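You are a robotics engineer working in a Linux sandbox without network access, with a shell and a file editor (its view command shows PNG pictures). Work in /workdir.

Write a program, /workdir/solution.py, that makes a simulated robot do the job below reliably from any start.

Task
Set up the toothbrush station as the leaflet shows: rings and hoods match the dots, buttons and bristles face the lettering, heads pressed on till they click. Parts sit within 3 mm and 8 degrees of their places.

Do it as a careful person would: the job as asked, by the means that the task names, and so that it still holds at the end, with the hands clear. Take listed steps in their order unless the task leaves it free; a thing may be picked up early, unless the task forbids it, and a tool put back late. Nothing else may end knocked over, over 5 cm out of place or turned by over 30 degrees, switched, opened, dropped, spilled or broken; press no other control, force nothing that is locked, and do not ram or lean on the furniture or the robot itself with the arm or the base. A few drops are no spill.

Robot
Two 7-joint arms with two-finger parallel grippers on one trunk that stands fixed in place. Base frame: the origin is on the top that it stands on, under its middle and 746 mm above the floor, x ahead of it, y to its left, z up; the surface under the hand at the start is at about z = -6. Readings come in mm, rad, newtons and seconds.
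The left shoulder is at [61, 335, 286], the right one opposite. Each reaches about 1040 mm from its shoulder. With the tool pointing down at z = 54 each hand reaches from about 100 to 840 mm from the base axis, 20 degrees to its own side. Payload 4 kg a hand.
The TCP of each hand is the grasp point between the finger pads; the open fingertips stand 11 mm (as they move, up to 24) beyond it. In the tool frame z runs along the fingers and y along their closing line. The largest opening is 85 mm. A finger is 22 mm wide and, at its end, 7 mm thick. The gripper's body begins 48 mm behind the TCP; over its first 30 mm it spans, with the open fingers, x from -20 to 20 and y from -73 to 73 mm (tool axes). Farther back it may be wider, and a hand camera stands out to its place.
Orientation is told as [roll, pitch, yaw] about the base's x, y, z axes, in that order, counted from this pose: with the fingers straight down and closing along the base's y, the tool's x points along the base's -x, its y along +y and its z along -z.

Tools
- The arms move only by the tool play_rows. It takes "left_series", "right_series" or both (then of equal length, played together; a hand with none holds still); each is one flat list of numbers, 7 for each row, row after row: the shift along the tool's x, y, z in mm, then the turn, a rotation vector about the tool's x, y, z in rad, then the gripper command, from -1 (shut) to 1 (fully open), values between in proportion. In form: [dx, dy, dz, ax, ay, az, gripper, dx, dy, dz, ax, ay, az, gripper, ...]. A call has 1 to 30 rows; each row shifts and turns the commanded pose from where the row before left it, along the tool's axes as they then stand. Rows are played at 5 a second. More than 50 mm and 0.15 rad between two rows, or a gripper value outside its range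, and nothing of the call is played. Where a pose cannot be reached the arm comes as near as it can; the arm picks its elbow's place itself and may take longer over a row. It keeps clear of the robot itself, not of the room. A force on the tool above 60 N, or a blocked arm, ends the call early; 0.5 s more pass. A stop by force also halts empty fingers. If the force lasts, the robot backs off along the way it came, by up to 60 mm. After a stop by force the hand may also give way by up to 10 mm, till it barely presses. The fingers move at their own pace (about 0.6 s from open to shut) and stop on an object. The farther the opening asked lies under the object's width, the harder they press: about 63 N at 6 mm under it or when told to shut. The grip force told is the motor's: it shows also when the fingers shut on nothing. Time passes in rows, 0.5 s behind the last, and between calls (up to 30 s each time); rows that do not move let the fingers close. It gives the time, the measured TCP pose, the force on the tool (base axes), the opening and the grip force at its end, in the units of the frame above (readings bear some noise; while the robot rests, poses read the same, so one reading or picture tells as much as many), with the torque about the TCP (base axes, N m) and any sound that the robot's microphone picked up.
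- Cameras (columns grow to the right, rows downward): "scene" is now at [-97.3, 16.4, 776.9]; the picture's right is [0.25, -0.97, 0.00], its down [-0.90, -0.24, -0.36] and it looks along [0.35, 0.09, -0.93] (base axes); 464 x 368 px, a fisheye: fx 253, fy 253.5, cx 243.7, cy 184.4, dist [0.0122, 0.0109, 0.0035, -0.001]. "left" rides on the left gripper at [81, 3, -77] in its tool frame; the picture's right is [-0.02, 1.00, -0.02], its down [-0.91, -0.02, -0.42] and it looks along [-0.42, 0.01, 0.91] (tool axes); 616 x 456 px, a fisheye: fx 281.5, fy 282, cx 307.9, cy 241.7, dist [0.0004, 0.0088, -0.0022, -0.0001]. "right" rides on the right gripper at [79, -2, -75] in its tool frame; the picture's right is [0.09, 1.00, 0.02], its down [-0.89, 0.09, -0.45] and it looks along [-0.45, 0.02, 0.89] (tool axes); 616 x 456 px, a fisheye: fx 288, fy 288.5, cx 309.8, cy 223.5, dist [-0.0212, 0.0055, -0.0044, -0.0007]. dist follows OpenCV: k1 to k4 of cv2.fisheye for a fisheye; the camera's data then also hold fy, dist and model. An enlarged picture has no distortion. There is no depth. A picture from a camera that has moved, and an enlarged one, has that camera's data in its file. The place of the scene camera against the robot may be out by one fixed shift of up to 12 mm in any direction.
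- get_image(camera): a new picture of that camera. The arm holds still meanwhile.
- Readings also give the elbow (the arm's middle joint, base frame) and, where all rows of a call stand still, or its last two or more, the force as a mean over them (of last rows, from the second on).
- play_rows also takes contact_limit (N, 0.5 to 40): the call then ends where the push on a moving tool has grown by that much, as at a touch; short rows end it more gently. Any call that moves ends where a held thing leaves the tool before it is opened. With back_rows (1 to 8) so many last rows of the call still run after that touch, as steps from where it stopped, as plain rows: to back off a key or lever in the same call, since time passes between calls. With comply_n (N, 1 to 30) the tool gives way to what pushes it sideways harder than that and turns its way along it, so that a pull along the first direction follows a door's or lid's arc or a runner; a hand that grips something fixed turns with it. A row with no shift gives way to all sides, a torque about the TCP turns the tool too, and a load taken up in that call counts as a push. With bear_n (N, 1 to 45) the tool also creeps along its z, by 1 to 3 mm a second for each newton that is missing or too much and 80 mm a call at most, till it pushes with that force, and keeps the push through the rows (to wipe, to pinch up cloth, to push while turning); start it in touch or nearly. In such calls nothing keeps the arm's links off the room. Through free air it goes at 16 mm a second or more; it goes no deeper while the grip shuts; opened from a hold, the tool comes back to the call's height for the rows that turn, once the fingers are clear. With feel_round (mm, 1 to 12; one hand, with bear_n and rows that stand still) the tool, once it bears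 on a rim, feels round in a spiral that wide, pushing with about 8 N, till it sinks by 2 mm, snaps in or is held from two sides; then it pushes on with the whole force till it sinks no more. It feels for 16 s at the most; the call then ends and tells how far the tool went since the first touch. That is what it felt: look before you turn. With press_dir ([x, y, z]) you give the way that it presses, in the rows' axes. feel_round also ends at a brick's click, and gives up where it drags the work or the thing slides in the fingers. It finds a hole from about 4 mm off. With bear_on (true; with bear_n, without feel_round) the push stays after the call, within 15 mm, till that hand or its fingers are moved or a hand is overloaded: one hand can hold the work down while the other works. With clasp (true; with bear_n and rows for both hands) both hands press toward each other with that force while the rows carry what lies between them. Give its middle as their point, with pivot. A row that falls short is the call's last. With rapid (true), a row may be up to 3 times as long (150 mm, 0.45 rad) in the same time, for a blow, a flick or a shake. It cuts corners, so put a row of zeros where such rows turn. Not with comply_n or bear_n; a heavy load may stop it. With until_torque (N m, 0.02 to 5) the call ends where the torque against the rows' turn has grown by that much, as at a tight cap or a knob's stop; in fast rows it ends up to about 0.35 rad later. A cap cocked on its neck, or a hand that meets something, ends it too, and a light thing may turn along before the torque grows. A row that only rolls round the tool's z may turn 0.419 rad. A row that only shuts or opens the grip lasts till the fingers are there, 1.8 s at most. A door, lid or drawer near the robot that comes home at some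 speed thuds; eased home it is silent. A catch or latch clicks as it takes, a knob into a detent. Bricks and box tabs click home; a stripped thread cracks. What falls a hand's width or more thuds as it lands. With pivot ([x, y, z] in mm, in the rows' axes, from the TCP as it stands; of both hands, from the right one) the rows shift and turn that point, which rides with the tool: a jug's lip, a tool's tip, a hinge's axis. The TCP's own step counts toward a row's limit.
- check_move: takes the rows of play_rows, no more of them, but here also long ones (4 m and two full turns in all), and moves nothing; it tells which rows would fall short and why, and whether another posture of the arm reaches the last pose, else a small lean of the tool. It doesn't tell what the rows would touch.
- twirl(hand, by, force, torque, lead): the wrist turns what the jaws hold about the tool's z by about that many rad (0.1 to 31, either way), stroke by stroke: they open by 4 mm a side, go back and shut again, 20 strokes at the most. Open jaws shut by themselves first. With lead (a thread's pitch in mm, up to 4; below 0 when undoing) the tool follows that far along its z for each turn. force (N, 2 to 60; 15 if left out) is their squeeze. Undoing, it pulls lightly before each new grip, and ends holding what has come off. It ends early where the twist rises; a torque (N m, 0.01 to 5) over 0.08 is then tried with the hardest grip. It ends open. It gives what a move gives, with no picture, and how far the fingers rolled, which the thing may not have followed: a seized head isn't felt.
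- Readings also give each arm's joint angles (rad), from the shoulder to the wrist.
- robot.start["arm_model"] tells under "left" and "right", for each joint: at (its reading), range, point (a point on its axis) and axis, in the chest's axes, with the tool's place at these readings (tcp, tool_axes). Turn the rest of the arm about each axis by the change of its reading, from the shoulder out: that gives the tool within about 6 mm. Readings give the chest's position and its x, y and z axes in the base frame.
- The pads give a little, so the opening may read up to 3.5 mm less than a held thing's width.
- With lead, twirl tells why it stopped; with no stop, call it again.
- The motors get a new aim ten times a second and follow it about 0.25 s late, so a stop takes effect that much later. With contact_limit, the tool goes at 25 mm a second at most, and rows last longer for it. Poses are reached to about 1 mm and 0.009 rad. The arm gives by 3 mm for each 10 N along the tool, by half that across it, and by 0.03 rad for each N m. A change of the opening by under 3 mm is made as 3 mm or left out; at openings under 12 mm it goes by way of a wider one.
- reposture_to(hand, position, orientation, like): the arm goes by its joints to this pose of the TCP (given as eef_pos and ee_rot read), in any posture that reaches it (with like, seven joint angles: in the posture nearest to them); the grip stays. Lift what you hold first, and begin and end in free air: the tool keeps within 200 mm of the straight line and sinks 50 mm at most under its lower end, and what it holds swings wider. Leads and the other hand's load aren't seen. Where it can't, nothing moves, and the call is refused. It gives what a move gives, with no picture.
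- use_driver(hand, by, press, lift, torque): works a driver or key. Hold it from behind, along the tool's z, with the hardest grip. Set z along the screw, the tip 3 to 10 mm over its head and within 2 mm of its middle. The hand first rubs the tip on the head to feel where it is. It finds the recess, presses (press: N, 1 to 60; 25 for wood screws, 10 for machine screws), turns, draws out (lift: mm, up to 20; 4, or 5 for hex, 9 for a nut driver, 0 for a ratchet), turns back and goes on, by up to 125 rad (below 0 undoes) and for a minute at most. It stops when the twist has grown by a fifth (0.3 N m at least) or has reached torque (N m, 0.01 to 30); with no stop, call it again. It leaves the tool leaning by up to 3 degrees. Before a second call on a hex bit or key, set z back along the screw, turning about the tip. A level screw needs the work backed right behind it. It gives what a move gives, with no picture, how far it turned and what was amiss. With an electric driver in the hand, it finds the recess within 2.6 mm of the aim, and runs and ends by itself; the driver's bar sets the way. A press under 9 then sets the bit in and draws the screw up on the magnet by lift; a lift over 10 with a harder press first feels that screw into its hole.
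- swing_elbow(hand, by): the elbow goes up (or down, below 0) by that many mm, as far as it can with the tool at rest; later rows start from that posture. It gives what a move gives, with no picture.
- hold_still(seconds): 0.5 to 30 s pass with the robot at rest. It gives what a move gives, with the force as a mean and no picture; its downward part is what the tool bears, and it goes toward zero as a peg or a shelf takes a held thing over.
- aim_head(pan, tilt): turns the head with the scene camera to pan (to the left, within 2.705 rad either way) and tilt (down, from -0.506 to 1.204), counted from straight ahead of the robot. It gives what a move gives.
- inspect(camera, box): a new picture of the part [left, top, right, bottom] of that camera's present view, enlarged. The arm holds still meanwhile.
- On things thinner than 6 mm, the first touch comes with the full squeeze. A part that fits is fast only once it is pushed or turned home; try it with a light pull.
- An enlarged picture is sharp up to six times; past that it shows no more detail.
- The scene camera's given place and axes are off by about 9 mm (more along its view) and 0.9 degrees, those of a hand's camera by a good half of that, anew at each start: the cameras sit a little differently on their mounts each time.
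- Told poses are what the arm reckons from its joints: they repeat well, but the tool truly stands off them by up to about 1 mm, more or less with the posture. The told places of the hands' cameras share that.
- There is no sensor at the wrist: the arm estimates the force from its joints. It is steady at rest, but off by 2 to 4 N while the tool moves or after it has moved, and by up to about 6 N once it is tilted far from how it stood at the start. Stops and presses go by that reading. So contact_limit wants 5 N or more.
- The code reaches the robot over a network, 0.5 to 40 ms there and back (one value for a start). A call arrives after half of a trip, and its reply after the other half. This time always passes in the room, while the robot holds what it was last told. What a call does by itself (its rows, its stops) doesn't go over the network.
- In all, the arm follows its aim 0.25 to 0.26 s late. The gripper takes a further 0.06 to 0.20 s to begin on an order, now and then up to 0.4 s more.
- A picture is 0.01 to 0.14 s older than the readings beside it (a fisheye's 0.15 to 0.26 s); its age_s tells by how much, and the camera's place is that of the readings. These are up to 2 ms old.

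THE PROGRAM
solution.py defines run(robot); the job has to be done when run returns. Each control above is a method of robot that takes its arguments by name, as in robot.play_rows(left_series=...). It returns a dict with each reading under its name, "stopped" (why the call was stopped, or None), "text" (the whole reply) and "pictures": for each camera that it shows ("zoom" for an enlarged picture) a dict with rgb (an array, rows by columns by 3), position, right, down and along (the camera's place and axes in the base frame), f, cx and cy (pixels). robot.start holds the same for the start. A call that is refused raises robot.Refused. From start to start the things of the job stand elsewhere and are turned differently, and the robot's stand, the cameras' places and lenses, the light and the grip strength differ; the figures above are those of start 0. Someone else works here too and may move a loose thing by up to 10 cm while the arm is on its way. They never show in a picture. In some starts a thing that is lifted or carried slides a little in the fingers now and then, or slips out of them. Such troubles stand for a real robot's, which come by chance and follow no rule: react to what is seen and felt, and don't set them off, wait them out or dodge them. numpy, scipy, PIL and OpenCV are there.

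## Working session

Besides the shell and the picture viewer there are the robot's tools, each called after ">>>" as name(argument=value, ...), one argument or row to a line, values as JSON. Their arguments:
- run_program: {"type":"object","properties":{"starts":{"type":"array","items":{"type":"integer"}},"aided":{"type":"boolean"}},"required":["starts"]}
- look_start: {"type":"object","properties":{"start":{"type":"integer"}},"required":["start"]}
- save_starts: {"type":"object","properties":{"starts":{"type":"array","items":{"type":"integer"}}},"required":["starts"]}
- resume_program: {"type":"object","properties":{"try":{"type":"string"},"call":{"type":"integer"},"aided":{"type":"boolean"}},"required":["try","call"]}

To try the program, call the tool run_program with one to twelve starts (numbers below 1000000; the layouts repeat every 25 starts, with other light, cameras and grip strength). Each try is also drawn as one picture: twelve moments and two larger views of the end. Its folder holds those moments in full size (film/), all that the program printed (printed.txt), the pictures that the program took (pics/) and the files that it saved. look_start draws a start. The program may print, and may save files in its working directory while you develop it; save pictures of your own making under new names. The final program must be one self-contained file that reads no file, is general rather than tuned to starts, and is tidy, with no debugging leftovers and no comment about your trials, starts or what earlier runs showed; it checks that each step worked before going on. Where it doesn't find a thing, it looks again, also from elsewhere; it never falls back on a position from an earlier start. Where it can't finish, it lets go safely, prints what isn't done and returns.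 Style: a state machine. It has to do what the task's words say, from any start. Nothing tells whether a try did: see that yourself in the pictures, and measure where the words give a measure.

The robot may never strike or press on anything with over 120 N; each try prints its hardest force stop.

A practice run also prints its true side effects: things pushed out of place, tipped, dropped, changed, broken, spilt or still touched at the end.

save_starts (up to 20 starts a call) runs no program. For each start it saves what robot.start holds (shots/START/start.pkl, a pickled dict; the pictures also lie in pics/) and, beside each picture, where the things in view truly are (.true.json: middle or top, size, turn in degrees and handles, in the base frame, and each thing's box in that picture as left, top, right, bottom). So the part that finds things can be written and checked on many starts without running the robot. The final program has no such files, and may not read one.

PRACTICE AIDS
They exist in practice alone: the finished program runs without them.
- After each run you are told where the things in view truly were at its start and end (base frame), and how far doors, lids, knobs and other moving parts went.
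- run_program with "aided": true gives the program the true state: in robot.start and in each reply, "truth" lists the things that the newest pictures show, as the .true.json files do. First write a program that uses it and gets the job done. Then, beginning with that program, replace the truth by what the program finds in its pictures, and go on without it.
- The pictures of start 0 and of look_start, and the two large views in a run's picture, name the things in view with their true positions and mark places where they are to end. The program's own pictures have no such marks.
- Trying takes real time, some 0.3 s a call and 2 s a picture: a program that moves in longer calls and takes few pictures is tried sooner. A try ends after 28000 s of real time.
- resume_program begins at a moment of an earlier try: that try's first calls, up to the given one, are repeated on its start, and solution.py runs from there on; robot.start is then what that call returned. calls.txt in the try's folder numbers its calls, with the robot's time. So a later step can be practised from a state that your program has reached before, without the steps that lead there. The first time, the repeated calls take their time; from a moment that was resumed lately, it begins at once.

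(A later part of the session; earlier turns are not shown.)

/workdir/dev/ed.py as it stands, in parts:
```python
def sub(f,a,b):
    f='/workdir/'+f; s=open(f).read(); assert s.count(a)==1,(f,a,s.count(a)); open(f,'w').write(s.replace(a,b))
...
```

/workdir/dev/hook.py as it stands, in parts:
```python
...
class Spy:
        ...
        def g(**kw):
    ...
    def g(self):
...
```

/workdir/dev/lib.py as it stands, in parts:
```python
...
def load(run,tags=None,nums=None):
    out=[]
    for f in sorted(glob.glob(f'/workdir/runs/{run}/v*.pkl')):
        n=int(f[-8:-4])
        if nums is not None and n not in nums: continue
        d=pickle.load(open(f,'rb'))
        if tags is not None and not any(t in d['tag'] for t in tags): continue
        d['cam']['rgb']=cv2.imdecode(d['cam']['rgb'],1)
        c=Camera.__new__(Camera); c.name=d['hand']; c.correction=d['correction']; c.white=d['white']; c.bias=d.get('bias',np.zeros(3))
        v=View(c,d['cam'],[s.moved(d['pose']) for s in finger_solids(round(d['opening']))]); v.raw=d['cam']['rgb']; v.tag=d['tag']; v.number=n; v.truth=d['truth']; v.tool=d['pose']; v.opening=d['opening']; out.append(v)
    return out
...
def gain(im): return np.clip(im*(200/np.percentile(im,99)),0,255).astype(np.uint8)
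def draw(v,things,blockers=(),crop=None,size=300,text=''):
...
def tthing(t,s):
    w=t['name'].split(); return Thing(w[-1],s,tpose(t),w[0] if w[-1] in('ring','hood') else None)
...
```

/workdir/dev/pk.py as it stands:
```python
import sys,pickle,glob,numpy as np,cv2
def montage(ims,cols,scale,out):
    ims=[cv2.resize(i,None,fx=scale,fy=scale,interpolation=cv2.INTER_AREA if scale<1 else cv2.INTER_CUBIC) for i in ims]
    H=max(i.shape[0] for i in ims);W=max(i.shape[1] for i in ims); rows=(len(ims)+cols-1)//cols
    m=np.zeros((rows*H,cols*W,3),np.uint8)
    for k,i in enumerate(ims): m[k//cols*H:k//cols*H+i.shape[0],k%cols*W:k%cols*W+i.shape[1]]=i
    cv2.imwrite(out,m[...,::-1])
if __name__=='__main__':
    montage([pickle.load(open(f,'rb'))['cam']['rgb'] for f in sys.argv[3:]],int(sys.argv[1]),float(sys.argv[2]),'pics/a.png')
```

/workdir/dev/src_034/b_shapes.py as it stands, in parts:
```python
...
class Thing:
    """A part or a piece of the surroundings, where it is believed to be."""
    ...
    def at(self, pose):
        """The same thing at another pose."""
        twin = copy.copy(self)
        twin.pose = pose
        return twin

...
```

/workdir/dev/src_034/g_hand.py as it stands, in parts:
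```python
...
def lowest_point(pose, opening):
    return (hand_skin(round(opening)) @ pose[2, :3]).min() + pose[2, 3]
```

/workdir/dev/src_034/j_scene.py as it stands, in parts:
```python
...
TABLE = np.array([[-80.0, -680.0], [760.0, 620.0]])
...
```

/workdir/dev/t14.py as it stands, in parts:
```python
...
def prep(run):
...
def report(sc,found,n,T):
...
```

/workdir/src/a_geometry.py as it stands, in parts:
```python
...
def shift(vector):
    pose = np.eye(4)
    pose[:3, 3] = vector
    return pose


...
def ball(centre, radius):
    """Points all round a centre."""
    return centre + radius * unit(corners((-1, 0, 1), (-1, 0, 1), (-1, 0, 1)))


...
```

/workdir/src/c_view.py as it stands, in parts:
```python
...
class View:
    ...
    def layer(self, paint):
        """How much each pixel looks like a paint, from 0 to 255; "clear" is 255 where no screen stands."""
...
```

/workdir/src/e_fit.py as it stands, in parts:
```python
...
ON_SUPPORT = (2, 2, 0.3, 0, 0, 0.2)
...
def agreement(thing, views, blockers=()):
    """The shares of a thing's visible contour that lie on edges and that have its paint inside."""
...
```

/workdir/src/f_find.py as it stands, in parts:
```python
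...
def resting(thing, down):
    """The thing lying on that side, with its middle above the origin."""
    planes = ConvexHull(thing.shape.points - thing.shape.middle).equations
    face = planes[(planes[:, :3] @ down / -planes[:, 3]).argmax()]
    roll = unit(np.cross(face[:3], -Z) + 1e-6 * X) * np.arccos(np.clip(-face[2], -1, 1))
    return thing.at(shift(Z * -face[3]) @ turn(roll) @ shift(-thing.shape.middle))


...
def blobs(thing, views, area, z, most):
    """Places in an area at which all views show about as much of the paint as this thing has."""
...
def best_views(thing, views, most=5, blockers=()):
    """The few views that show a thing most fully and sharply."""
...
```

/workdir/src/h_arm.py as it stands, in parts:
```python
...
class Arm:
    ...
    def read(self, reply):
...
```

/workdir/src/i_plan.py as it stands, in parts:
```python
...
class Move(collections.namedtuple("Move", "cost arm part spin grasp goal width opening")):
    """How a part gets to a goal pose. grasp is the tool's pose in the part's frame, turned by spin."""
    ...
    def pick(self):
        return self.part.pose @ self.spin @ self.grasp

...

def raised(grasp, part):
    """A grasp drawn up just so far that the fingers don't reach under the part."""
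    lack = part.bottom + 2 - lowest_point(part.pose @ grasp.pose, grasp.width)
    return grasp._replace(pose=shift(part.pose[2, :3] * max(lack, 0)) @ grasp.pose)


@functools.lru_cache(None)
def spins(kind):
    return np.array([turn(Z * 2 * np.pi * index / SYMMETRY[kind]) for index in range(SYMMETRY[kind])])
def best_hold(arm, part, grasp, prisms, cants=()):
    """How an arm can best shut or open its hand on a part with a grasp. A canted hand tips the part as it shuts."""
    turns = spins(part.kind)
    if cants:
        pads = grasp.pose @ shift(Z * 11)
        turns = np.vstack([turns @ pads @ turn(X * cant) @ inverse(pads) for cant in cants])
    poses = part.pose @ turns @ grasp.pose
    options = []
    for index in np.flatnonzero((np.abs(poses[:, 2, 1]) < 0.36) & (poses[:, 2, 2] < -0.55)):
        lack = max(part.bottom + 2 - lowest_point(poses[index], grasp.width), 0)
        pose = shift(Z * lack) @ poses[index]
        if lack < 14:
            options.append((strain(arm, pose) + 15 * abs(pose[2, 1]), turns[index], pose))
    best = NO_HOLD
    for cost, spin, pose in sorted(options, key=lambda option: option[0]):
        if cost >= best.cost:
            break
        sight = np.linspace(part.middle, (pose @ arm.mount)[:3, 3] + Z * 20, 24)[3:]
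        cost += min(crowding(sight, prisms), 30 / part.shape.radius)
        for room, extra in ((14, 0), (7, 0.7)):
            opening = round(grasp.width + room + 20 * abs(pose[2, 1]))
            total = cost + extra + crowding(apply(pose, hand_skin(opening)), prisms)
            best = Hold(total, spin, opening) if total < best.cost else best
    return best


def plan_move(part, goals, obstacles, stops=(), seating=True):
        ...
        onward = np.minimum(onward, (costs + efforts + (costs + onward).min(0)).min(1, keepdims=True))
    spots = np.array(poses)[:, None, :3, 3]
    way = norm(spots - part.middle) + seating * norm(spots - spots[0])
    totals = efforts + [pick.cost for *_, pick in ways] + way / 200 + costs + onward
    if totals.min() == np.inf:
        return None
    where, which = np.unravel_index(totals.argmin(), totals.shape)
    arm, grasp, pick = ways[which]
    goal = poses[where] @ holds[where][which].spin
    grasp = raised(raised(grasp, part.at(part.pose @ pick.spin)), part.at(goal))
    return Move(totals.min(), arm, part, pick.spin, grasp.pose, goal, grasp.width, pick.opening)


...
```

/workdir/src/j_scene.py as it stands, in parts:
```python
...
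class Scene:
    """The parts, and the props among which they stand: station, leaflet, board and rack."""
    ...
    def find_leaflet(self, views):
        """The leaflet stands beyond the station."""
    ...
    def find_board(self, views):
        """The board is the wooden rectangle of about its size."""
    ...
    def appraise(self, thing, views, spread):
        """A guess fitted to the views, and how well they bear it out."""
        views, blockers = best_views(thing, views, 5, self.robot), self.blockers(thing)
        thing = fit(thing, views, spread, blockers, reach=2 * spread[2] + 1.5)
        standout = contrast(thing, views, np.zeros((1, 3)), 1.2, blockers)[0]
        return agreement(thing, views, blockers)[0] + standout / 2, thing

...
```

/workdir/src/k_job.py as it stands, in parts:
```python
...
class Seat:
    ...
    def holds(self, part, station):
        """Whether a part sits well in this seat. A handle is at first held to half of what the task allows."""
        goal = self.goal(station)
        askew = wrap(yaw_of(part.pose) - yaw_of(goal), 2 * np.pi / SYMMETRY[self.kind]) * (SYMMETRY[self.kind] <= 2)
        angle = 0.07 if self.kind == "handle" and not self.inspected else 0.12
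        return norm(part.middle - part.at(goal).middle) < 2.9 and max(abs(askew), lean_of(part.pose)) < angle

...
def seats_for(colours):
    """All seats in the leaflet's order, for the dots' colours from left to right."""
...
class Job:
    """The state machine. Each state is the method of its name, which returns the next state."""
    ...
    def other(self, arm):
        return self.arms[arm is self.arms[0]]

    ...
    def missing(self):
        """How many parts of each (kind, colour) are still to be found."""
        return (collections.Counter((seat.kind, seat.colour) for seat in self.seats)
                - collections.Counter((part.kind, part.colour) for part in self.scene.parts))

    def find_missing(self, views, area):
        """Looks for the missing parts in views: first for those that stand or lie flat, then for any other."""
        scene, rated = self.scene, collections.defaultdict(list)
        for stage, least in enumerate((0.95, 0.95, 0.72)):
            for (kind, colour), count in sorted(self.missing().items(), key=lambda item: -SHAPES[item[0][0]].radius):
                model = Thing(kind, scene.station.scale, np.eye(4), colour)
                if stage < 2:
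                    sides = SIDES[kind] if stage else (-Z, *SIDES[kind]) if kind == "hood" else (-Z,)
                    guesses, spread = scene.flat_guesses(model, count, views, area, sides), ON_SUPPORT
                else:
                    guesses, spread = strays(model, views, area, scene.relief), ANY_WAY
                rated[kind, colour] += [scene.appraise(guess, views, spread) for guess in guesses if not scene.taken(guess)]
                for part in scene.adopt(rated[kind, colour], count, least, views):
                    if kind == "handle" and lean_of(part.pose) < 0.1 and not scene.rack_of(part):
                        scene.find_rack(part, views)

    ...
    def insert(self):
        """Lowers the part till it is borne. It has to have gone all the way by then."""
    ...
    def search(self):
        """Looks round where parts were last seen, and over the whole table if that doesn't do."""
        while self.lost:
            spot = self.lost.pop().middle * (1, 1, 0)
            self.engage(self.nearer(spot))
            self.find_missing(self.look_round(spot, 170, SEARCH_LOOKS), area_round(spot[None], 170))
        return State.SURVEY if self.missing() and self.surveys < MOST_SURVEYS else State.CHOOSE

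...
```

```bash
cd /workdir && cat dev/ed.py && python - <<'E'
import sys; sys.path.insert(0,'dev')
from ed import *
f='src/i_plan.py'
s=open(f).read()
old=s[s.index('def raised'):s.index('@functools.lru_cache(None)\ndef spins')]
new='''def overreach(pose, width, part):
    """How far the tool has to be raised from a pose so that the fingers, open or shut, stay above a part's foot."""
    return max(part.bottom + 2 - min(lowest_point(pose, width + room) for room in (0, 20)), 0)


def raised(grasp, part, spin):
    """A grasp drawn up just so far that the fingers don't reach under the part."""
    frame = part.pose @ spin
    return grasp._replace(pose=shift(frame[2, :3] * overreach(frame @ grasp.pose, grasp.width, part)) @ grasp.pose)


'''
s=s.replace(old,new)
s=s.replace("lack = max(part.bottom + 2 - lowest_point(poses[index], grasp.width), 0)","lack = overreach(poses[index], grasp.width, part)")
s=s.replace('''    goal = poses[where] @ holds[where][which].spin
    grasp = raised(raised(grasp, part.at(part.pose @ pick.spin)), part.at(goal))
    return Move(totals.min(), arm, part, pick.spin, grasp.pose, goal, grasp.width, pick.opening)''','''    goal, spin = poses[where], holds[where][which].spin
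    grasp = raised(raised(grasp, part, pick.spin), part.at(goal), spin)
    return Move(totals.min(), arm, part, pick.spin, grasp.pose, goal @ spin, grasp.width, pick.opening)''')
open(f,'w').write(s)
E
cat src/f_find.py
```

```text
def sub(f,a,b):
    f='/workdir/'+f; s=open(f).read(); assert s.count(a)==1,(f,a,s.count(a)); open(f,'w').write(s.replace(a,b))
def between(f,a,b,new):
    f='/workdir/'+f; s=open(f).read(); i=s.index(a); j=s.index(b,i) if b else len(s); open(f,'w').write(s[:i]+new+s[j:])
# ---------------------------------------------------------------- finding things

# The sides, other than the foot, on which a part can lie.
SIDES = {"timer": (X,), "beaker": (X, Z), "ring": (X,), "tray": (Y, Z), "hood": (X, Y, Z),
         "handle": (X, -X, Y, -Y), "head": (X, -X, Y, -Y)}


def resting(thing, down):
    """The thing lying on that side, with its middle above the origin."""
    planes = ConvexHull(thing.shape.points - thing.shape.middle).equations
    face = planes[(planes[:, :3] @ down / -planes[:, 3]).argmax()]
    roll = unit(np.cross(face[:3], -Z) + 1e-6 * X) * np.arccos(np.clip(-face[2], -1, 1))
    return thing.at(shift(Z * -face[3]) @ turn(roll) @ shift(-thing.shape.middle))


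def spun(thing, angle):
    """The thing turned about the upright line through its middle."""
    return thing.at(standing(thing.middle, angle) @ shift(-thing.middle) @ thing.pose)


def coverage(paint, views, area, step, heights):
    """A map of an area (two corners), indexed [y, x]: the share of the views that show a paint at these heights."""
    cells = tuple(int(count) + 1 for count in (area[1] - area[0]) / step)
    sums = np.zeros((2, *cells[::-1]), np.float32)
    for view, z in itertools.product(views, heights):
        plane = np.array([[step, 0, area[0][0]], [0, step, area[0][1]], [0, 0, z], [0, 0, 1]])
        for total, layer in zip(sums, (paint, "clear")):
            total += cv2.warpPerspective(view.layer(layer), view.matrix @ plane, cells,
                                         flags=cv2.INTER_NEAREST | cv2.WARP_INVERSE_MAP)
    return sums[0] / (sums[1] + 75 * len(heights))


def blobs(thing, views, area, z, most):
    """Places in an area at which all views show about as much of the paint as this thing has."""
    points = np.vstack([solid.points for solid in thing.solids() if solid.paint == thing.shape.solids[0].paint])
    size = np.sqrt(ConvexHull(points[:, :2]).volume / np.pi)
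    step = max(size / 8, 2.5)
    low, height = z + points[:, 2].min(), np.ptp(points[:, 2])
    levels = np.array((0.2, 0.5, 0.8) if height > 2.5 * size else (0.6,))
    votes = coverage(thing.paint, views, area, step, low + levels * height) ** 2
    score = cv2.GaussianBlur(votes, (0, 0), 0.6 * size / step) - cv2.GaussianBlur(votes, (0, 0), 1.6 * size / step)
    return [np.r_[area[0] + step * np.array(index[::-1]), 0] for index in peaks(score, int(size / step), 0.006, most)]


def best_views(thing, views, most=5, blockers=()):
    """The few views that show a thing most fully and sharply."""
    points = thing.points()[::len(thing.shape.points) // 24 + 1]
    worth = []
    for view in views:
        seen = view.shows(points)
        for solid in blockers if seen.any() else ():
            seen &= ~solid.hides(points, view.eye)
        worth.append(seen.mean() ** 2 * view.pixels_per_mm(thing.middle))
    return [views[index] for index in np.argsort(worth)[::-1][:most] if worth[index] > 0.02]


def contrast(thing, views, shifts, depth, blockers=()):
    """For each shift of a thing, how much more of its paint lies inside its contour than outside."""
    total, weight = np.zeros(len(shifts)), 6.0
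    for view in views:
        edge = contour(thing, view, blockers)
        some = np.flatnonzero(edge.painted)[::edge.painted.sum() // 48 + 1]
        pixels = view.project(edge.points[some] + shifts[:, None])
        across = edge.normals[some] * np.maximum(depth * view.pixels_per_mm(edge.points[some]), 1.5)[:, None]
        inside, outside = view.share(thing.paint, np.stack([pixels - across, pixels + 1.3 * across]))
        seen = view.share("clear", pixels + 1.3 * across)
        total += ((inside - outside) * seen).sum(1)
        weight = weight + seen.sum(1)
    return total / weight


def close_in(thing, views, blockers=(), period=0.0):
    """The thing shifted and turned on its support to where it stands out most, and how much it does."""
    radius = norm((thing.points() - thing.middle)[:, :2]).max()
    step = max(radius / 10, 1.5)
    angles = np.linspace(0, period, int(period * radius / step / 2) + 1, endpoint=False) if period > 1 else [0]
    growths = [0]
    for count in (4, 2, 2, 2):
        span = np.arange(-count, count + 1) * step
        shifts = grid(span, span, 0).reshape(-1, 3)
        options = [spun(thing, angle).grown(growth) for angle in angles for growth in growths]
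        scores = np.array([contrast(option, views, shifts, max(step, 1.2), blockers) for option in options])
        which, where = np.unravel_index(scores.argmax(), scores.shape)
        thing = options[which].at(shift(shifts[where]) @ options[which].pose)
        if scores.max() < 0.15 or step < 1:
            break
        changes = np.array([0, -1, 1]) * step / radius
        angles, growths = changes if period > 1 else [0], changes / 2 if thing.kind == "leaflet" else [0]
        step /= 2
    return thing, scores.max()


def paint_cloud(thing, views, area, step, height, relief):
    """The relief of an area, and a block of cells [z, y, x] on it: how many views show a thing's paint there."""
    paints = {"white": ("white", "bright"), "black": ("black", "dark")}.get(thing.paint, [thing.paint])
    xs, ys = (low + step * np.arange(int((high - low) / step) + 1) for low, high in area.T)
    ground = relief(grid(xs, ys, 0))
    return ground, np.array([np.mean([coverage(paint, views, area, step, [z]) for paint in paints], 0) ** 3 * (z > ground)
                             for z in ground.min() + np.arange(0, height, step)])


def probes_of(thing, count, random):
    """Points of a thing's frame: so many within its painted bulk, and as many just outside it."""
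    bulk = [solid for solid in thing.shape.solids if thing.kind != "handle" or solid.paint == "white"]
    points = random.uniform(thing.shape.points.min(0) - 7, thing.shape.points.max(0) + 7, (100 * count, 3))
    bore = 7.4 * thing.scale if thing.kind == "ring" else -np.inf
    core, near, far = (np.any([solid.holds(points, margin) for solid in bulk], 0) & (norm(points[:, :2]) > bore - margin)
                       for margin in (-0.5, 2, 7))
    return np.array([points[core][:count], points[far & ~near][:count]])


def tumbled(thing, views, place, relief):
    """Guesses near a place, turned any way and let down on the relief, that best fill the thing's paint in the views."""
    radius, random = thing.shape.radius, np.random.default_rng(0)
    step, area = max(radius / 30, 1.5), area_round(place[None], 2 * radius + 20)
    ground, cloud = paint_cloud(thing, views, area, step, 2 * radius + 40, relief)
    probes = probes_of(thing, 60, random)
    centre = probes[0].mean(0)
    skin = np.vstack([solid.skin(radius / 5) for solid in thing.shape.solids])

    def cells(points, turns, spots):
        points = spots[:, None] + (points.reshape(-1, 3) - centre) @ turns.inv().as_matrix()
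        indices = (points - (*area[0], ground.min()))[..., ::-1] / step + 0.5
        return points[..., 2].T, tuple(np.clip(indices, 0, np.array(cloud.shape) - 1).astype(int).T)

    for _ in range(5):
        turns = Rotation.from_quat(random.normal(size=(600, 4)))
        spots = place + random.normal(size=(600, 3)) * (radius / 3 + 8)
        for scatter in 0.5 * 0.75 ** np.arange(12):
            heights, indices = cells(skin, turns, spots)
            spots[:, 2] += (ground[indices[1:]] - heights).max(0)
            inside, outside = cloud[cells(probes, turns, spots)[1]].reshape(*probes.shape[:2], -1).mean(1)
            kept = np.repeat(np.argsort(0.6 * outside - inside + 0.002 * spots[:, 2])[:10], 20)
            best = shift(spots[kept[0]]) @ turn(turns[kept[0]].as_rotvec())
            turns = Rotation.from_rotvec(random.normal(size=(len(kept), 3)) * scatter) * turns[kept]
            spots = spots[kept] + random.normal(size=(len(kept), 3)) * scatter * radius / 3
        yield from (thing.at(best @ turn(Y * flip) @ shift(-centre)) for flip in (0, np.pi))


def strays(thing, views, area, relief):
    """Guesses of where in an area a thing has come to lie or lean, whichever way."""
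    step = 4.0
    ground, cloud = paint_cloud(thing, views, area, step, 70, relief)
    score = cv2.GaussianBlur(cloud.max(0), (0, 0), 1.2) - cv2.GaussianBlur(cloud.max(0), (0, 0), 6)
    for index in peaks(score, int(thing.shape.radius / step / 1.5), 0.03, 6):
        place = np.r_[area[0] + step * np.array(index[::-1]), ground[index]]
        yield from tumbled(thing, best_views(thing.at(shift(place)), views, 6), place, relief)


def aligned(view, thing, spread, blockers=()):
    """A view moved so that it shows a thing just where that is known to be."""
    return view.moved(thing.pose @ inverse(fit(thing, [view], spread, blockers).pose))


def shade(thing, views, blockers=()):
    """The evidence that a thing's first mark (a handle's panel, a hood's mouth) is dark wherever it should show.

    Both ends of a lying hood are dark, but only its mouth is uneven."""
    curve, facing = thing.shape.marks[0]
    probes = [curve + unit(curve - curve.mean(0)) * (1.6 * side) for side in (-1, 1)]
    least, evidence = 0.05, 0.0
    for view in views:
        sight = unit(apply(inverse(thing.pose), view.eye) - curve.mean(0))
        if thing.kind == "handle":
            stripes = ((2, -14.7), (10, -12), (-10, -12))[:2 + (sight @ facing > 0.5)]
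            least, probes = 0.12, [corners([x * np.sign(sight[0])], [y], range(40, 84, 4)) * thing.scale for x, y in stripes]
        points = apply(thing.pose, probes)
        seen = view.shows(points[:2]).all(0)
        for solid in blockers if sight @ facing > 0.05 else ():
            seen &= ~solid.hides(points[:2], view.eye).any(0)
        inside, *outside = view.brightness(points)
        darker = ramp(np.min(outside, 0) - inside, least, least + 0.3)
        if thing.kind == "hood" and abs(thing.pose[2, 2]) < 0.7:
            darker = ramp(view.brightness(thing.point(grid(range(-6, 7), range(-7, 8), 0))).std(), 0.11, 0.25) * seen.all()
        evidence += ramp(sight @ facing, 0.05, 0.35) * ((darker - 0.35) * seen).mean()
    return evidence


def oriented(thing, views, blockers=()):
    """Of the ways round that give about the same contour, the one that the views bear out."""
    if thing.kind == "handle":
        twists = [turn(Z * angle) for angle in np.arange(12) * np.pi / 6]
        views = [aligned(view, thing, (1.5, 1.5, 1, 0, 0, 0), blockers) for view in views]
    elif thing.kind == "hood":
        twists = [turn(X * flip) @ turn(Z * angle) for flip in (0, np.pi) for angle in (0, QUARTER)]
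    elif thing.kind == "head" and lean_of(thing.pose) < 0.3:
        twists = [standing(Y * y, angle) @ shift(Y * -y) for y in (-2.6, 2) for angle in np.arange(6) * np.pi / 3]
    else:
        return thing
    middle = shift(thing.shape.middle)
    options = []
    for twist in twists:
        option = thing.at(thing.pose @ middle @ twist @ inverse(middle))
        option.pose = shift(Z * (thing.bottom - option.bottom)) @ option.pose
        options.append(fit(option, views, ON_SUPPORT, blockers))
    return max(options, key=lambda option: 4 * agreement(option, views, blockers)[0] + 0.1 * (option is options[0])
               + (shade(option, views, blockers) if thing.shape.marks else 0))
```

```bash
cd /workdir/dev && cat > t26.py <<'E'
from t14 import *
import lib
RAT=[]
_ad=Scene.adopt
def ad(self,rated,count,least,views):
    f=_ad(self,rated,count,least,views)
    if rated: RAT.append((str(rated[0][1]),count,least,f,list(rated)))
    return f
Scene.adopt=ad
for run in sys.argv[1:]:
    RAT.clear()
    V,T,st=prep(run); sc=Scene(st,[(61,335,286),(61,-335,286)]); t0=time.time()
    j=Job.__new__(Job); j.scene=sc; j.seats=seats_for(['red','green','blue','yellow'])
    sc.find_leaflet(V); sc.find_board(V); t1=time.time(); j.find_missing(V,TABLE)
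    o=[]
    for name,n,least,f,rated in RAT:
        sc.rated=rated; o.append('%s %s'%(name,report(sc,f,n,T)))
    print(' | '.join(o),'missing',dict(j.missing()),'rack' in sc.props,'%.0fs+%.0fs'%(t1-t0,time.time()-t1),flush=True)
E
(python t26.py 034_start25 034_start26 034_start27 034_start28 034_start29 > /tmp/a.txt 2>&1 &) ; python t26.py 031_start30 034_start31 034_start32 030_start33 034_start34; sleep 10; cat /tmp/a.txt
```

```text
031_start30 55 48 0.16 [285.79  20.74  -5.72] 0.946 [-5.0] ('red', 'yellow', 'green', 'blue')
handle 0.9/-0° 1.0/-0° 1.0/1° 0.9/-0° 0.98>0.39 | tray  9.00>0.94 MISSING | beaker 0.9 0.9 1.20>0.00 | head ? ? ? ? 1.09>0.23 | timer 0.7 1.31>0.00 | yellow hood 1.5/-1° 0.98>0.57 | blue hood 4.2/-67°L1.6 1.29>0.49 | green hood  9.00>0.79 MISSING | red hood 0.4/2° 1.12>0.55 | yellow ring 1.2 1.19>0.00 | blue ring  9.00>0.92 MISSING | green ring 0.8 1.35>0.58 | red ring 1.2 1.30>0.35 | tray  9.00>0.94 MISSING | green hood  9.00>0.79 MISSING | blue ring  9.00>0.92 MISSING | tray 1.8/0° 0.94>0.65 | green hood 2.3/-1°L0.2 0.86>0.50 | blue ring 1.3 0.99>0.49 missing {} True 6s+55s
034_start31 54 47 0.21 [278.61 -68.07  -1.33] 0.949 [0.0] ('red', 'yellow', 'green', 'blue')
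handle 2.5/-0° 1.8/22° 2.2/-4° 0.95>0.88 MISSING | tray 2.0/-0° 1.11>0.00 | beaker 1.5 2.2 1.02>0.00 | head 43.1/-18° 1.6/-1° 70.0/-26° 113.2/-21° 1.23>0.53 | timer 1.6 1.19>0.00 | yellow hood 1.8/-1° 1.07>0.53 | blue hood 1.5/0° 1.24>0.60 | green hood 1.4/-1° 1.19>0.51 | red hood 1.7/-1° 1.19>0.63 | yellow ring 1.5 1.22>0.27 | blue ring 1.9 1.35>0.37 | green ring  9.00>0.93 MISSING | red ring  9.00>0.94 MISSING | handle  9.00>1.08 MISSING | green ring  9.00>0.93 MISSING | red ring  9.00>0.94 MISSING | handle 2.0/-1° 0.88>1.08 | green ring 1.9 0.93>0.71 | red ring 1.4 0.99>0.57 missing {} True 6s+64s
034_start32 52 48 0.22 [244.4  -48.02  -8.48] 0.977 [-7.0] ('red', 'yellow', 'green', 'blue')
handle 1.8/-9° 1.7/1° 1.7/2° 1.2/1° 0.97>0.22 | tray  9.00>0.83 MISSING | beaker 2.3 2.0 1.11>0.00 | head ? ? ? ? 1.08>0.48 | timer 1.9 1.14>0.00 | yellow hood  9.00>0.79 MISSING | blue hood 1.8/2° 1.15>0.58 | green hood 1.7/-0° 1.25>0.62 | red hood 1.9/-1° 1.11>0.70 | yellow ring 2.3 1.15>0.66 | blue ring 1.7 1.10>0.36 | green ring 2.0 1.08>0.37 | red ring 1.6 1.21>0.37 | tray  9.00>0.83 MISSING | yellow hood  9.00>0.79 MISSING | tray 2.3/-0° 0.83>0.59 | yellow hood 1.8/-1° 1.06>0.51 missing {} True 6s+45s
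030_start33 54 49 0.23 [311.15 -16.48  -4.77] 0.937 [-5.0] ('red', 'yellow', 'green', 'blue')
handle 1.1/-1° 0.8/0° 1.6/-0° 1.00>0.84 MISSING | tray  9.00>0.93 MISSING | beaker 1.2 0.6 1.13>0.00 | head ? ? ? ? 0.98>0.52 | timer 1.0 1.19>0.00 | yellow hood  9.00>0.86 MISSING | blue hood 1.9/2° 1.16>0.56 | green hood 2.0/-0° 1.17>0.59 | red hood 0.8/-1° 0.99>0.51 | yellow ring 0.7 1.25>0.71 | blue ring 1.8 1.28>0.33 | green ring 1.1 1.31>0.33 | red ring 1.6 1.29>0.37 | handle  9.00>1.07 MISSING | tray  9.00>0.93 MISSING | yellow hood  9.00>0.86 MISSING | handle 0.8/1° 0.84>1.07 | tray 0.5/-0° 0.96>0.47 | yellow hood 2.4/3° 1.00>0.58 missing {} True 5s+66s
034_start34 56 50 0.19 [305.56   3.98  -9.03] 1.007 [-9.0] ('red', 'yellow', 'green', 'blue')
handle 0.5/1° 0.6/-0° 0.4/-0° 1.13>0.94 MISSING | tray 0.7/-0° 0.99>0.00 | beaker 1.2 0.3 1.19>0.00 | head ? ? ? ? 1.04>0.55 | timer 0.8 1.27>0.00 | yellow hood 0.9/0° 1.20>0.73 | blue hood 0.1/-1° 1.25>0.53 | green hood 1.2/-2° 1.19>0.59 | red hood 1.5/-0° 1.02>0.52 | yellow ring 0.6 1.29>0.32 | blue ring 0.3 1.38>0.33 | green ring 0.6 1.28>0.25 | red ring 0.4 1.30>0.33 | handle  9.00>1.14 MISSING | handle 0.1/4° 0.94>1.14 missing {} True 6s+54s
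034_start25 55 46 0.14 [294.2   -9.55  -5.46] 1.030 [-6.0] ('red', 'yellow', 'green', 'blue')
handle 1.3/84° 1.1/-1° 0.96>0.91 MISSING | tray  9.00>0.36 MISSING | beaker 1.1 0.8 1.02>0.00 | head ? ? ? ? 1.15>0.54 | timer 1.0 1.30>0.00 | yellow hood 1.2/1° 1.11>0.46 | blue hood 1.2/2° 1.26>0.58 | green hood 1.6/1° 1.00>0.60 | red hood 1.4/-3° 1.08>0.56 | yellow ring 0.8 1.02>0.00 | blue ring 1.0 1.33>0.31 | green ring 1.1 1.26>0.31 | red ring 0.9 1.29>0.26 | handle  9.00>1.02 MISSING | tray  9.00>0.39 MISSING | handle 1.3/1° 1.6/1° 0.79>1.02 | tray  9.00>0.51 MISSING missing {('tray', None): 1} True 5s+64s
034_start26 53 49 0.17 [ 276.99 -155.41   -2.4 ] 1.005 [-2.0] ('red', 'yellow', 'green', 'blue')
handle 0.5/1° 0.7/-5° 0.6/-0° 1.0/1° 1.00>0.28 | tray 0.6/-0° 0.97>0.00 | beaker 1.4 1.4 1.25>0.00 | head 0.4/-2° 30.6/-24° 90.9/-9° 170.5/-16° 1.02>0.60 | timer 0.6 1.25>0.00 | yellow hood 1.6/1° 1.05>0.31 | blue hood 0.5/0° 1.10>0.62 | green hood 1.2/-0° 1.21>0.59 | red hood 0.8/1° 1.16>0.60 | yellow ring  9.00>0.82 MISSING | blue ring 1.0 1.33>0.28 | green ring 0.9 1.11>0.28 | red ring 1.3 1.18>0.39 | yellow ring  9.00>0.82 MISSING | yellow ring 1.3 0.82>0.67 missing {} True 6s+34s
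034_start27 53 52 0.19 [268.01 -85.76 -10.09] 0.970 [-10.0] ('red', 'yellow', 'green', 'blue')
handle 0.9/4° 0.3/10° 0.7/0° 0.3/-0° 1.04>0.30 | tray 1.0/-1° 1.04>0.30 | beaker 0.4 0.6 1.29>0.00 | head ? ? ? 1.05>0.94 MISSING | timer 0.3 1.23>0.00 | yellow hood  9.00>0.84 MISSING | blue hood 0.8/0° 1.13>0.60 | green hood  9.00>0.94 MISSING | red hood  9.00>0.95 MISSING | yellow ring 0.7 1.16>0.76 | blue ring 0.4 1.41>0.24 | green ring 0.5 1.30>0.72 | red ring 1.2 1.16>0.65 | head  9.00>1.13 MISSING | yellow hood  9.00>0.84 MISSING | green hood  9.00>0.94 MISSING | red hood  9.00>0.95 MISSING | head ? 0.94>1.13 | yellow hood 2.7/89° 0.93>0.51 | green hood 1.5/2° 1.16>0.64 | red hood 0.8/-2° 1.03>0.42 missing {} True 6s+62s
034_start28 52 51 0.14 [270.83 -58.56  -2.53] 0.929 [-2.0] ('red', 'yellow', 'green', 'blue')
handle 1.9/-0° 1.2/-3° 1.02>0.90 MISSING | tray  9.00>0.21 MISSING | beaker 2.2 0.99>0.90 MISSING | head ? ? ? ? 1.14>0.55 | timer 2.0 1.27>0.00 | yellow hood 0.7/1° 1.14>0.52 | blue hood 1.1/0° 1.07>0.53 | green hood 1.1/-1° 1.23>0.65 | red hood 1.2/-4° 1.14>0.55 | yellow ring 1.3 0.96>0.23 | blue ring 0.7 1.14>0.25 | green ring 1.3 1.20>0.31 | red ring 1.4 1.21>0.37 | handle  9.00>1.09 MISSING | tray  9.00>0.39 MISSING | beaker  9.00>0.99 MISSING | handle 1.0/-1° 1.5/-9° 0.89>1.09 | tray  9.00>0.59 MISSING | beaker 1.6 0.90>0.99 missing {('tray', None): 1} True 5s+69s
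034_start29 53 49 0.20 [309.97 -31.41  -5.39] 0.955 [-5.0] ('red', 'yellow', 'green', 'blue')
handle 0.8/1° 1.2/5° 0.95>0.93 MISSING | tray 0.6/0° 0.99>0.41 | beaker 1.2 0.9 1.08>0.00 | head ? ? ? ? 1.11>0.59 | timer 1.0 1.23>0.00 | yellow hood  9.00>0.83 MISSING | blue hood 1.1/-2° 1.04>0.54 | green hood 0.5/-0° 1.27>0.59 | red hood 0.5/-1° 1.05>0.61 | yellow ring 0.8 1.10>0.54 | blue ring 0.9 1.33>0.34 | green ring 1.4 1.23>0.25 | red ring 0.4 1.20>0.25 | handle  9.00>0.99 MISSING | yellow hood  9.00>0.83 MISSING | handle 0.7/4° 1.0/-2° 0.88>0.99 | yellow hood 0.9/-0° 0.83>0.53 missing {} True 6s+59s
```

```bash
cd /workdir && grep -h "tray" runs/034_start25/log.txt | head -3; grep -h "tray" runs/034_start28/log.txt | head -3; python - <<'E'
import sys; sys.path.insert(0,'dev')
from ed import *
sub('src/k_job.py','''        """Looks for the missing parts in views: first for those that stand or lie flat, then for any other."""
        scene, rated = self.scene, collections.defaultdict(list)
        for stage, least in enumerate((0.95, 0.95, 0.72)):''','''        """Looks for the missing parts in views: first for those that stand or lie flat, then for any other.

        Once a part has been lost and may lean anyhow, a flat guess has to be very good to end the search."""
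        scene, rated = self.scene, collections.defaultdict(list)
        for stage, least in enumerate((0.95 if self.vacated else 0.75, 0.95, 0.72)):''')
E
cd dev; python t26.py 034_start25 034_start28 | cut -c1-200; diff src_034/j_scene.py ../src/j_scene.py | grep '^<' | head -60
```

```text
 = tray (-29.0 -152.7 9.5 | -76.0° lean 87.8°)   TRUTH-err [-32.   -9.5  -1.9] -0.0° tilt 0
!! missing tray None [([11.0, -199.0, 14.0], 0)]
!! missing tray None [([11.0, -199.0, 14.0], 0)]
!! found tray (9.3 -205.9 -2.6 | 70.3° lean 0.0°)   TRUTH-err [-1.7 -6.9 -0.8] -0.7° tilt 0
034_start25 55 46 0.14 [294.2   -9.55  -5.46] 1.030 [-6.0] ('red', 'yellow', 'green', 'blue')
< def area_round(points, margin):
<     return np.array([points[:, :2].min(0) - margin, points[:, :2].max(0) + margin])
< 
< 
<         prisms = [Prism(solid.points, 12) for solid in self.robot]
<     def find_parts(self, kind, colour, count, views, area, sides):
<         """Adds up to count more parts of a kind that rest on one of these sides. Returns those found."""
<         rated = []
<             model = resting(Thing(kind, self.station.scale, np.eye(4), colour), side)
<             period = 2 * np.pi / (SYMMETRY[kind] if side[2] else 1)
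<                     if not bears(place) or self.taken(thing):
<                         continue
<                     some, blockers = best_views(thing, views, 5, self.robot), self.blockers(thing)
<                     thing, standout = close_in(thing, some, blockers, period)
<                     if standout > 0.15:
<                         thing = fit(thing, some, ON_SUPPORT, blockers, reach=2)
<                         edges = agreement(thing, some, blockers)[0]
<                         rated.append((edges + standout / 2, thing))
<         self.rated = sorted(rated, key=lambda entry: -entry[0])
<         for rating, thing in self.rated:
<             if len(found) < count and rating > 0.62 and not self.taken(thing):
<         for thing in found:
<             thing.pose = oriented(thing, best_views(thing, views, 10, self.robot), self.blockers(thing)).pose
<     def rack_rose(self, view, handle, rise):
<         """Whether a view shows that the rack came along with a handle that was raised so far."""
<         rack = self.props["rack"]
<         foot = handle.pose[:3, 3]
<         guesses = [rack, rack.at(tipped @ rack.pose), rack.at(shift(Z * rise) @ rack.pose)]
<         seen = best_fit(guesses, [view], (2, 2, 1, 0.02, 0.01, 0.03), self.blockers(rack), shift(foot))Traceback (most recent call last):
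  File "/workdir/dev/t26.py", line 14, in <module>
    sc.find_leaflet(V); sc.find_board(V); t1=time.time(); j.find_missing(V,TABLE)
                                                          ~~~~~~~~~~~~~~^^^^^^^^^
  File "/workdir/src/k_job.py", line 190, in find_missing
    for stage, least in enumerate((0.95 if self.vacated else 0.75, 0.95, 0.72)):
                                           ^^^^^^^^^^^^
AttributeError: 'Job' object has no attribute 'vacated'
```

```bash
cd /workdir/dev && sed -i "s/j.scene=sc;/j.scene=sc; j.vacated=[];/" t26.py && cat > t27.py <<'E'
from t14 import *
ims=[]
for run in sys.argv[1:]:
    V,T,st=prep(run); sc=Scene(st,[(61,335,286),(61,-335,286)])
    t=[t for t in T if 'tray' in t['name']][0]; g=tthing(t,st.scale); print(t)
    B=best_views(g,V,8,sc.robot)
    print(sc.appraise(g,V,ON_SUPPORT)[0],[ (v.number,np.round(v.eye)) for v in B])
    for v in B[:4]: ims.append(draw(v,[g],sc.robot,ball(g.middle,110),290,'%d %.2f'%(v.number,agreement(g,[v],sc.robot)[0])))
    while len(ims)%4: ims.append(np.zeros_like(ims[0]))
    print([np.round(p) for p in blobs(resting(Thing('tray',st.scale,np.eye(4)),-Z),V,TABLE,sc.table,10)])
cv2.imwrite('/tmp/m.png',np.vstack([np.hstack(ims[i:i+4]) for i in range(0,len(ims),4)])[...,::-1])
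E
python t27.py 034_start25 034_start28 034_start32
```

```text
034_start25 55 46 0.14 [294.2   -9.55  -5.46] 1.030 [-6.0] ('red', 'yellow', 'green', 'blue')
{'name': 'floss tray', 'centre': [20.0, -139.0, 12.0], 'size': [113.0, 33.0, 35.0], 'yaw': 104.0, 'tilt': 0, 'foot_top_z': [-6.0, 29.0]}
0.6501199217212277 [(52, array([ 382., -156.,  445.])), (32, array([189.,  63., 437.])), (62, array([ 195., -137.,  444.])), (60, array([ 195., -137.,  444.])), (31, array([189.,  63., 437.])), (61, array([ 195., -137.,  444.]))]
[array([-6., 30.,  0.]), array([ 18., -98.,   0.]), array([103., 378.,   0.]), array([ -18., -309.,    0.]), array([326.,  62.,   0.]), array([318., -91.,   0.]), array([-80., 280.,   0.]), array([498.,   3.,   0.]), array([ 115., -298.,    0.]), array([ 275., -157.,    0.])]
034_start28 52 51 0.14 [270.83 -58.56  -2.53] 0.929 [-2.0] ('red', 'yellow', 'green', 'blue')
{'name': 'floss tray', 'centre': [11.0, -199.0, 14.0], 'size': [102.0, 30.0, 32.0], 'yaw': -109.0, 'tilt': 0, 'foot_top_z': [-2.0, 29.0]}
0.7369028161933983 [(30, array([167.,  91., 440.])), (51, array([ 432., -141.,  445.])), (31, array([167.,  91., 440.])), (58, array([181., -88., 445.])), (57, array([181., -88., 445.]))]
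[array([-20., 253.,   0.]), array([-10.,  24.,   0.]), array([ -27., -303.,    0.]), array([304.,   3.,   0.]), array([297., -43.,   0.]), array([282.,  59.,   0.]), array([110., 369.,   0.]), array([  61., -518.,    0.]), array([ 11., 538.,   0.]), array([ 244., -191.,    0.])]
034_start32 52 48 0.22 [244.4  -48.02  -8.48] 0.977 [-7.0] ('red', 'yellow', 'green', 'blue')
{'name': 'floss tray', 'centre': [55.0, -156.0, 9.0], 'size': [107.0, 31.0, 33.0], 'yaw': 32.0, 'tilt': 0, 'foot_top_z': [-7.0, 26.0]}
0.836986307038242 [(56, array([141., -75., 452.])), (28, array([166., 113., 440.])), (57, array([141., -75., 452.])), (93, array([286.,  44., 334.])), (27, array([166., 113., 441.])), (55, array([141., -75., 452.])), (47, array([ 445., -102.,  452.])), (37, array([ 198., -495.,  452.]))]
[array([  50., -158.,    0.]), array([ 656., -680.,    0.]), array([-6., 23.,  0.]), array([ 756., -647.,    0.]), array([-17., 582.,   0.]), array([ 120., -436.,    0.]), array([105., 371.,   0.]), array([231.,  79.,   0.]), array([ 246., -192.,    0.]), array([268.,  23.,   0.])]
```

View /tmp/m.png

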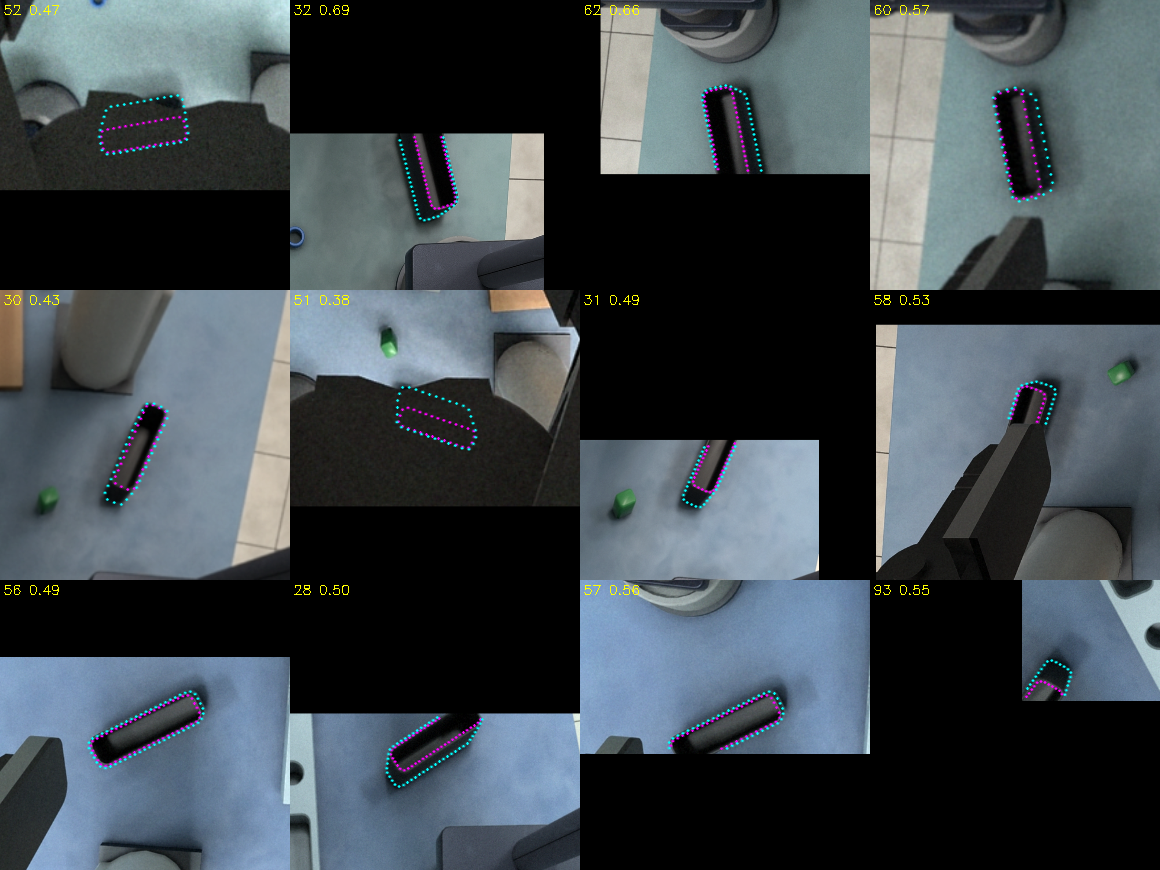

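```bash
cd /workdir/dev && cat ../src/c_view.py && sed -i "s/\[s.moved(d\['pose'\]) for s in finger_solids(round(d\['opening'\]))\]/[s.moved(d['pose']) for s in (PALM,*finger_solids(round(d['opening'])))]/" lib.py && python - <<'E'
from lib import *
ims=[]
for run,n in(('034_start25',52),('034_start28',51),('034_start25',60)):
    v=load(run,None,[n])[0]; im=gain(v.raw); c=v.layer('clear'); im[c<128,0]=150; ims.append(cv2.resize(im,(390,390)))
cv2.imwrite('/tmp/m.png',np.hstack(ims)[...,::-1])
E
```

```text
# ---------------------------------------------------------------- pictures

# Vivid paints: hue and its spread in degrees, least saturation.
HUES = {"red": (351, 22, 0.5), "yellow": (285, 13, 0.7), "green": (218, 33, 0.33), "blue": (126, 27, 0.38),
        "pink": (26, 17, 0.28), "wood": (310, 16, 0.33)}
# Pale paints: redness, blueness and their spread, range of brightness.
GREYS = {"white": (0.07, -0.06, 0.11, -1.0, 2.0), "cream": (0.11, -0.27, 0.17, -1.7, 2.0),
         "bright": (0.07, -0.06, 0.11, 0.2, 2.0), "black": (0.05, -0.02, 0.17, -9.0, -0.8),
         "dark": (0.05, -0.02, 0.13, -9.0, -0.3)}


def sample(image, pixels):
    """Interpolates an image at pixels[..., (column, row)]; zero outside of it."""
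    flat = np.asarray(pixels, np.float32).reshape(-1, 2)
    count = len(flat)
    padded = np.zeros((count // 1024 + 1, 1024, 2), np.float32)
    padded.reshape(-1, 2)[:count] = np.clip(flat, -9, 9999)
    values = cv2.remap(image, padded, None, cv2.INTER_LINEAR).astype(np.float32)
    return values.reshape(-1, *image.shape[2:])[:count].reshape(np.shape(pixels)[:-1] + image.shape[2:])


def tone_of(rgb):
    """Logarithmic colour: redness and blueness against green, and brightness."""
    level = np.log(np.asarray(rgb, np.float32) + 6)
    return np.stack([level[..., 0] - level[..., 1], level[..., 2] - level[..., 1], level.mean(-1)], -1)


def ramp(value, zero, one):
    return np.clip((value - zero) / (one - zero), 0, 1)


def likenesses(tone):
    """For each paint, how much tones look like it. They are counted from the tone of the station's top."""
    red, blue, light = cv2.split(tone)
    saturation, angle = cv2.cartToPolar(red, blue, angleInDegrees=True)
    for paint, (hue, spread, vivid) in HUES.items():
        off = 180 - np.abs(np.abs(angle - hue) - 180)
        yield paint, ramp(off, spread + 5, spread - 5) * ramp(saturation, 0.75 * vivid, 1.25 * vivid)
    for paint, (redness, blueness, spread, too_dark, too_light) in GREYS.items():
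        yield paint, (ramp(cv2.magnitude(red - redness, blue - blueness), spread + 0.03, spread - 0.03)
                      * ramp(light, too_dark - 0.15, too_dark + 0.15) * ramp(light, too_light + 0.15, too_light - 0.15))


class Camera:
    """What is known of one camera: its lens, the errors of its mount and of its arm, its colour cast."""

    def __init__(self, name, picture):
        self.name = name
        self.focal = np.array([picture["f"], picture["fy"]])
        self.centre = np.array([picture["cx"], picture["cy"]])
        self.distortion = np.array(picture["dist"])
        self.size = np.array(picture["rgb"].shape[1::-1])
        self.correction = np.eye(4)
        self.bias = np.zeros(3)
        self.white = np.zeros(3, np.float32)

    def project(self, points):
        """The fisheye picture's pixels for points that are given in the camera's frame."""
        radial = np.maximum(norm(points[:, :2]), 1e-9)
        angle = np.minimum(np.arctan2(radial, points[:, 2]), 1.3)
        bent = angle * (1 + (angle[:, None] ** np.array([2, 4, 6, 8])) @ self.distortion)
        return points[:, :2] * (bent / radial)[:, None] * self.focal + self.centre

    def box(self, points):
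        """The square of the fisheye picture round such points."""
        pixels = self.project(points)
        half = np.clip(np.ptp(pixels, axis=0).max() / 2, 30, self.size[1] / 2 - 20)
        middle = np.clip((pixels.min(0) + pixels.max(0)) / 2, half, self.size - half)
        return [float(v) for v in (*(middle - half), *(middle + half))]


def told_pose(picture):
    pose = shift(picture["position"])
    axes = np.array([picture["right"], picture["down"], picture["along"]]).T
    pose[:3, :3] = Rotation.from_matrix(axes).as_matrix()
    return pose


class View:
    """An enlarged (pinhole) picture. screens are the solids of the robot that stand in it."""

    def __init__(self, camera, picture, screens=()):
        self.camera = camera
        self.told = told_pose(picture)
        self.focal = picture["f"]
        self.centre = np.array([picture["cx"], picture["cy"]])
        self.rgb = cv2.GaussianBlur(picture["rgb"], (0, 0), 0.8)
        self.size = np.array(self.rgb.shape[1::-1])
        self.screens = list(screens)
        self.settle()

    def settle(self):
        """Takes over what is now known of the camera."""
        self.put(shift(self.camera.bias) @ self.told @ self.camera.correction)
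        self.layers = {}

    def put(self, pose):
        lens = np.array([[self.focal, 0, self.centre[0]], [0, self.focal, self.centre[1]], [0, 0, 1]])
        self.pose, self.eye, self.matrix = pose, pose[:3, 3], lens @ inverse(pose)[:3]

    def moved(self, change):
        twin = copy.copy(self)
        twin.put(change @ self.pose)
        twin.screens = [solid.moved(change) for solid in self.screens]
        return twin

    def layer(self, paint):
        """How much each pixel looks like a paint, from 0 to 255; "clear" is 255 where no screen stands."""
        if not self.layers:
            clear = self.layers["clear"] = np.full(self.rgb.shape[:2], 255, np.uint8)
            for solid in self.screens:
                cv2.fillConvexPoly(clear, cv2.convexHull(self.project(solid.points).astype(np.int32)), 0)
            for name, share in likenesses(tone_of(self.rgb) - self.camera.white):
                self.layers[name] = (share * clear).astype(np.uint8)
        return self.layers[paint]

    def share(self, paint, pixels):
        return sample(self.layer(paint), pixels) / 255

    def brightness(self, points):
        return tone_of(sample(self.rgb, self.project(points)))[..., 2]

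    def project(self, points):
        image = points @ self.matrix[:, :3].T + self.matrix[:, 3]
        return image[..., :2] / np.maximum(image[..., 2:], 1.0)

    def contains(self, pixels, margin=2):
        return ((pixels >= margin) & (pixels < self.size - 1 - margin)).all(-1)

    def shows(self, points):
        return self.share("clear", self.project(points)) > 0.5

    def pixels_per_mm(self, points):
        return self.focal / np.maximum(points @ self.matrix[2, :3] + self.matrix[2, 3], 1.0)
```

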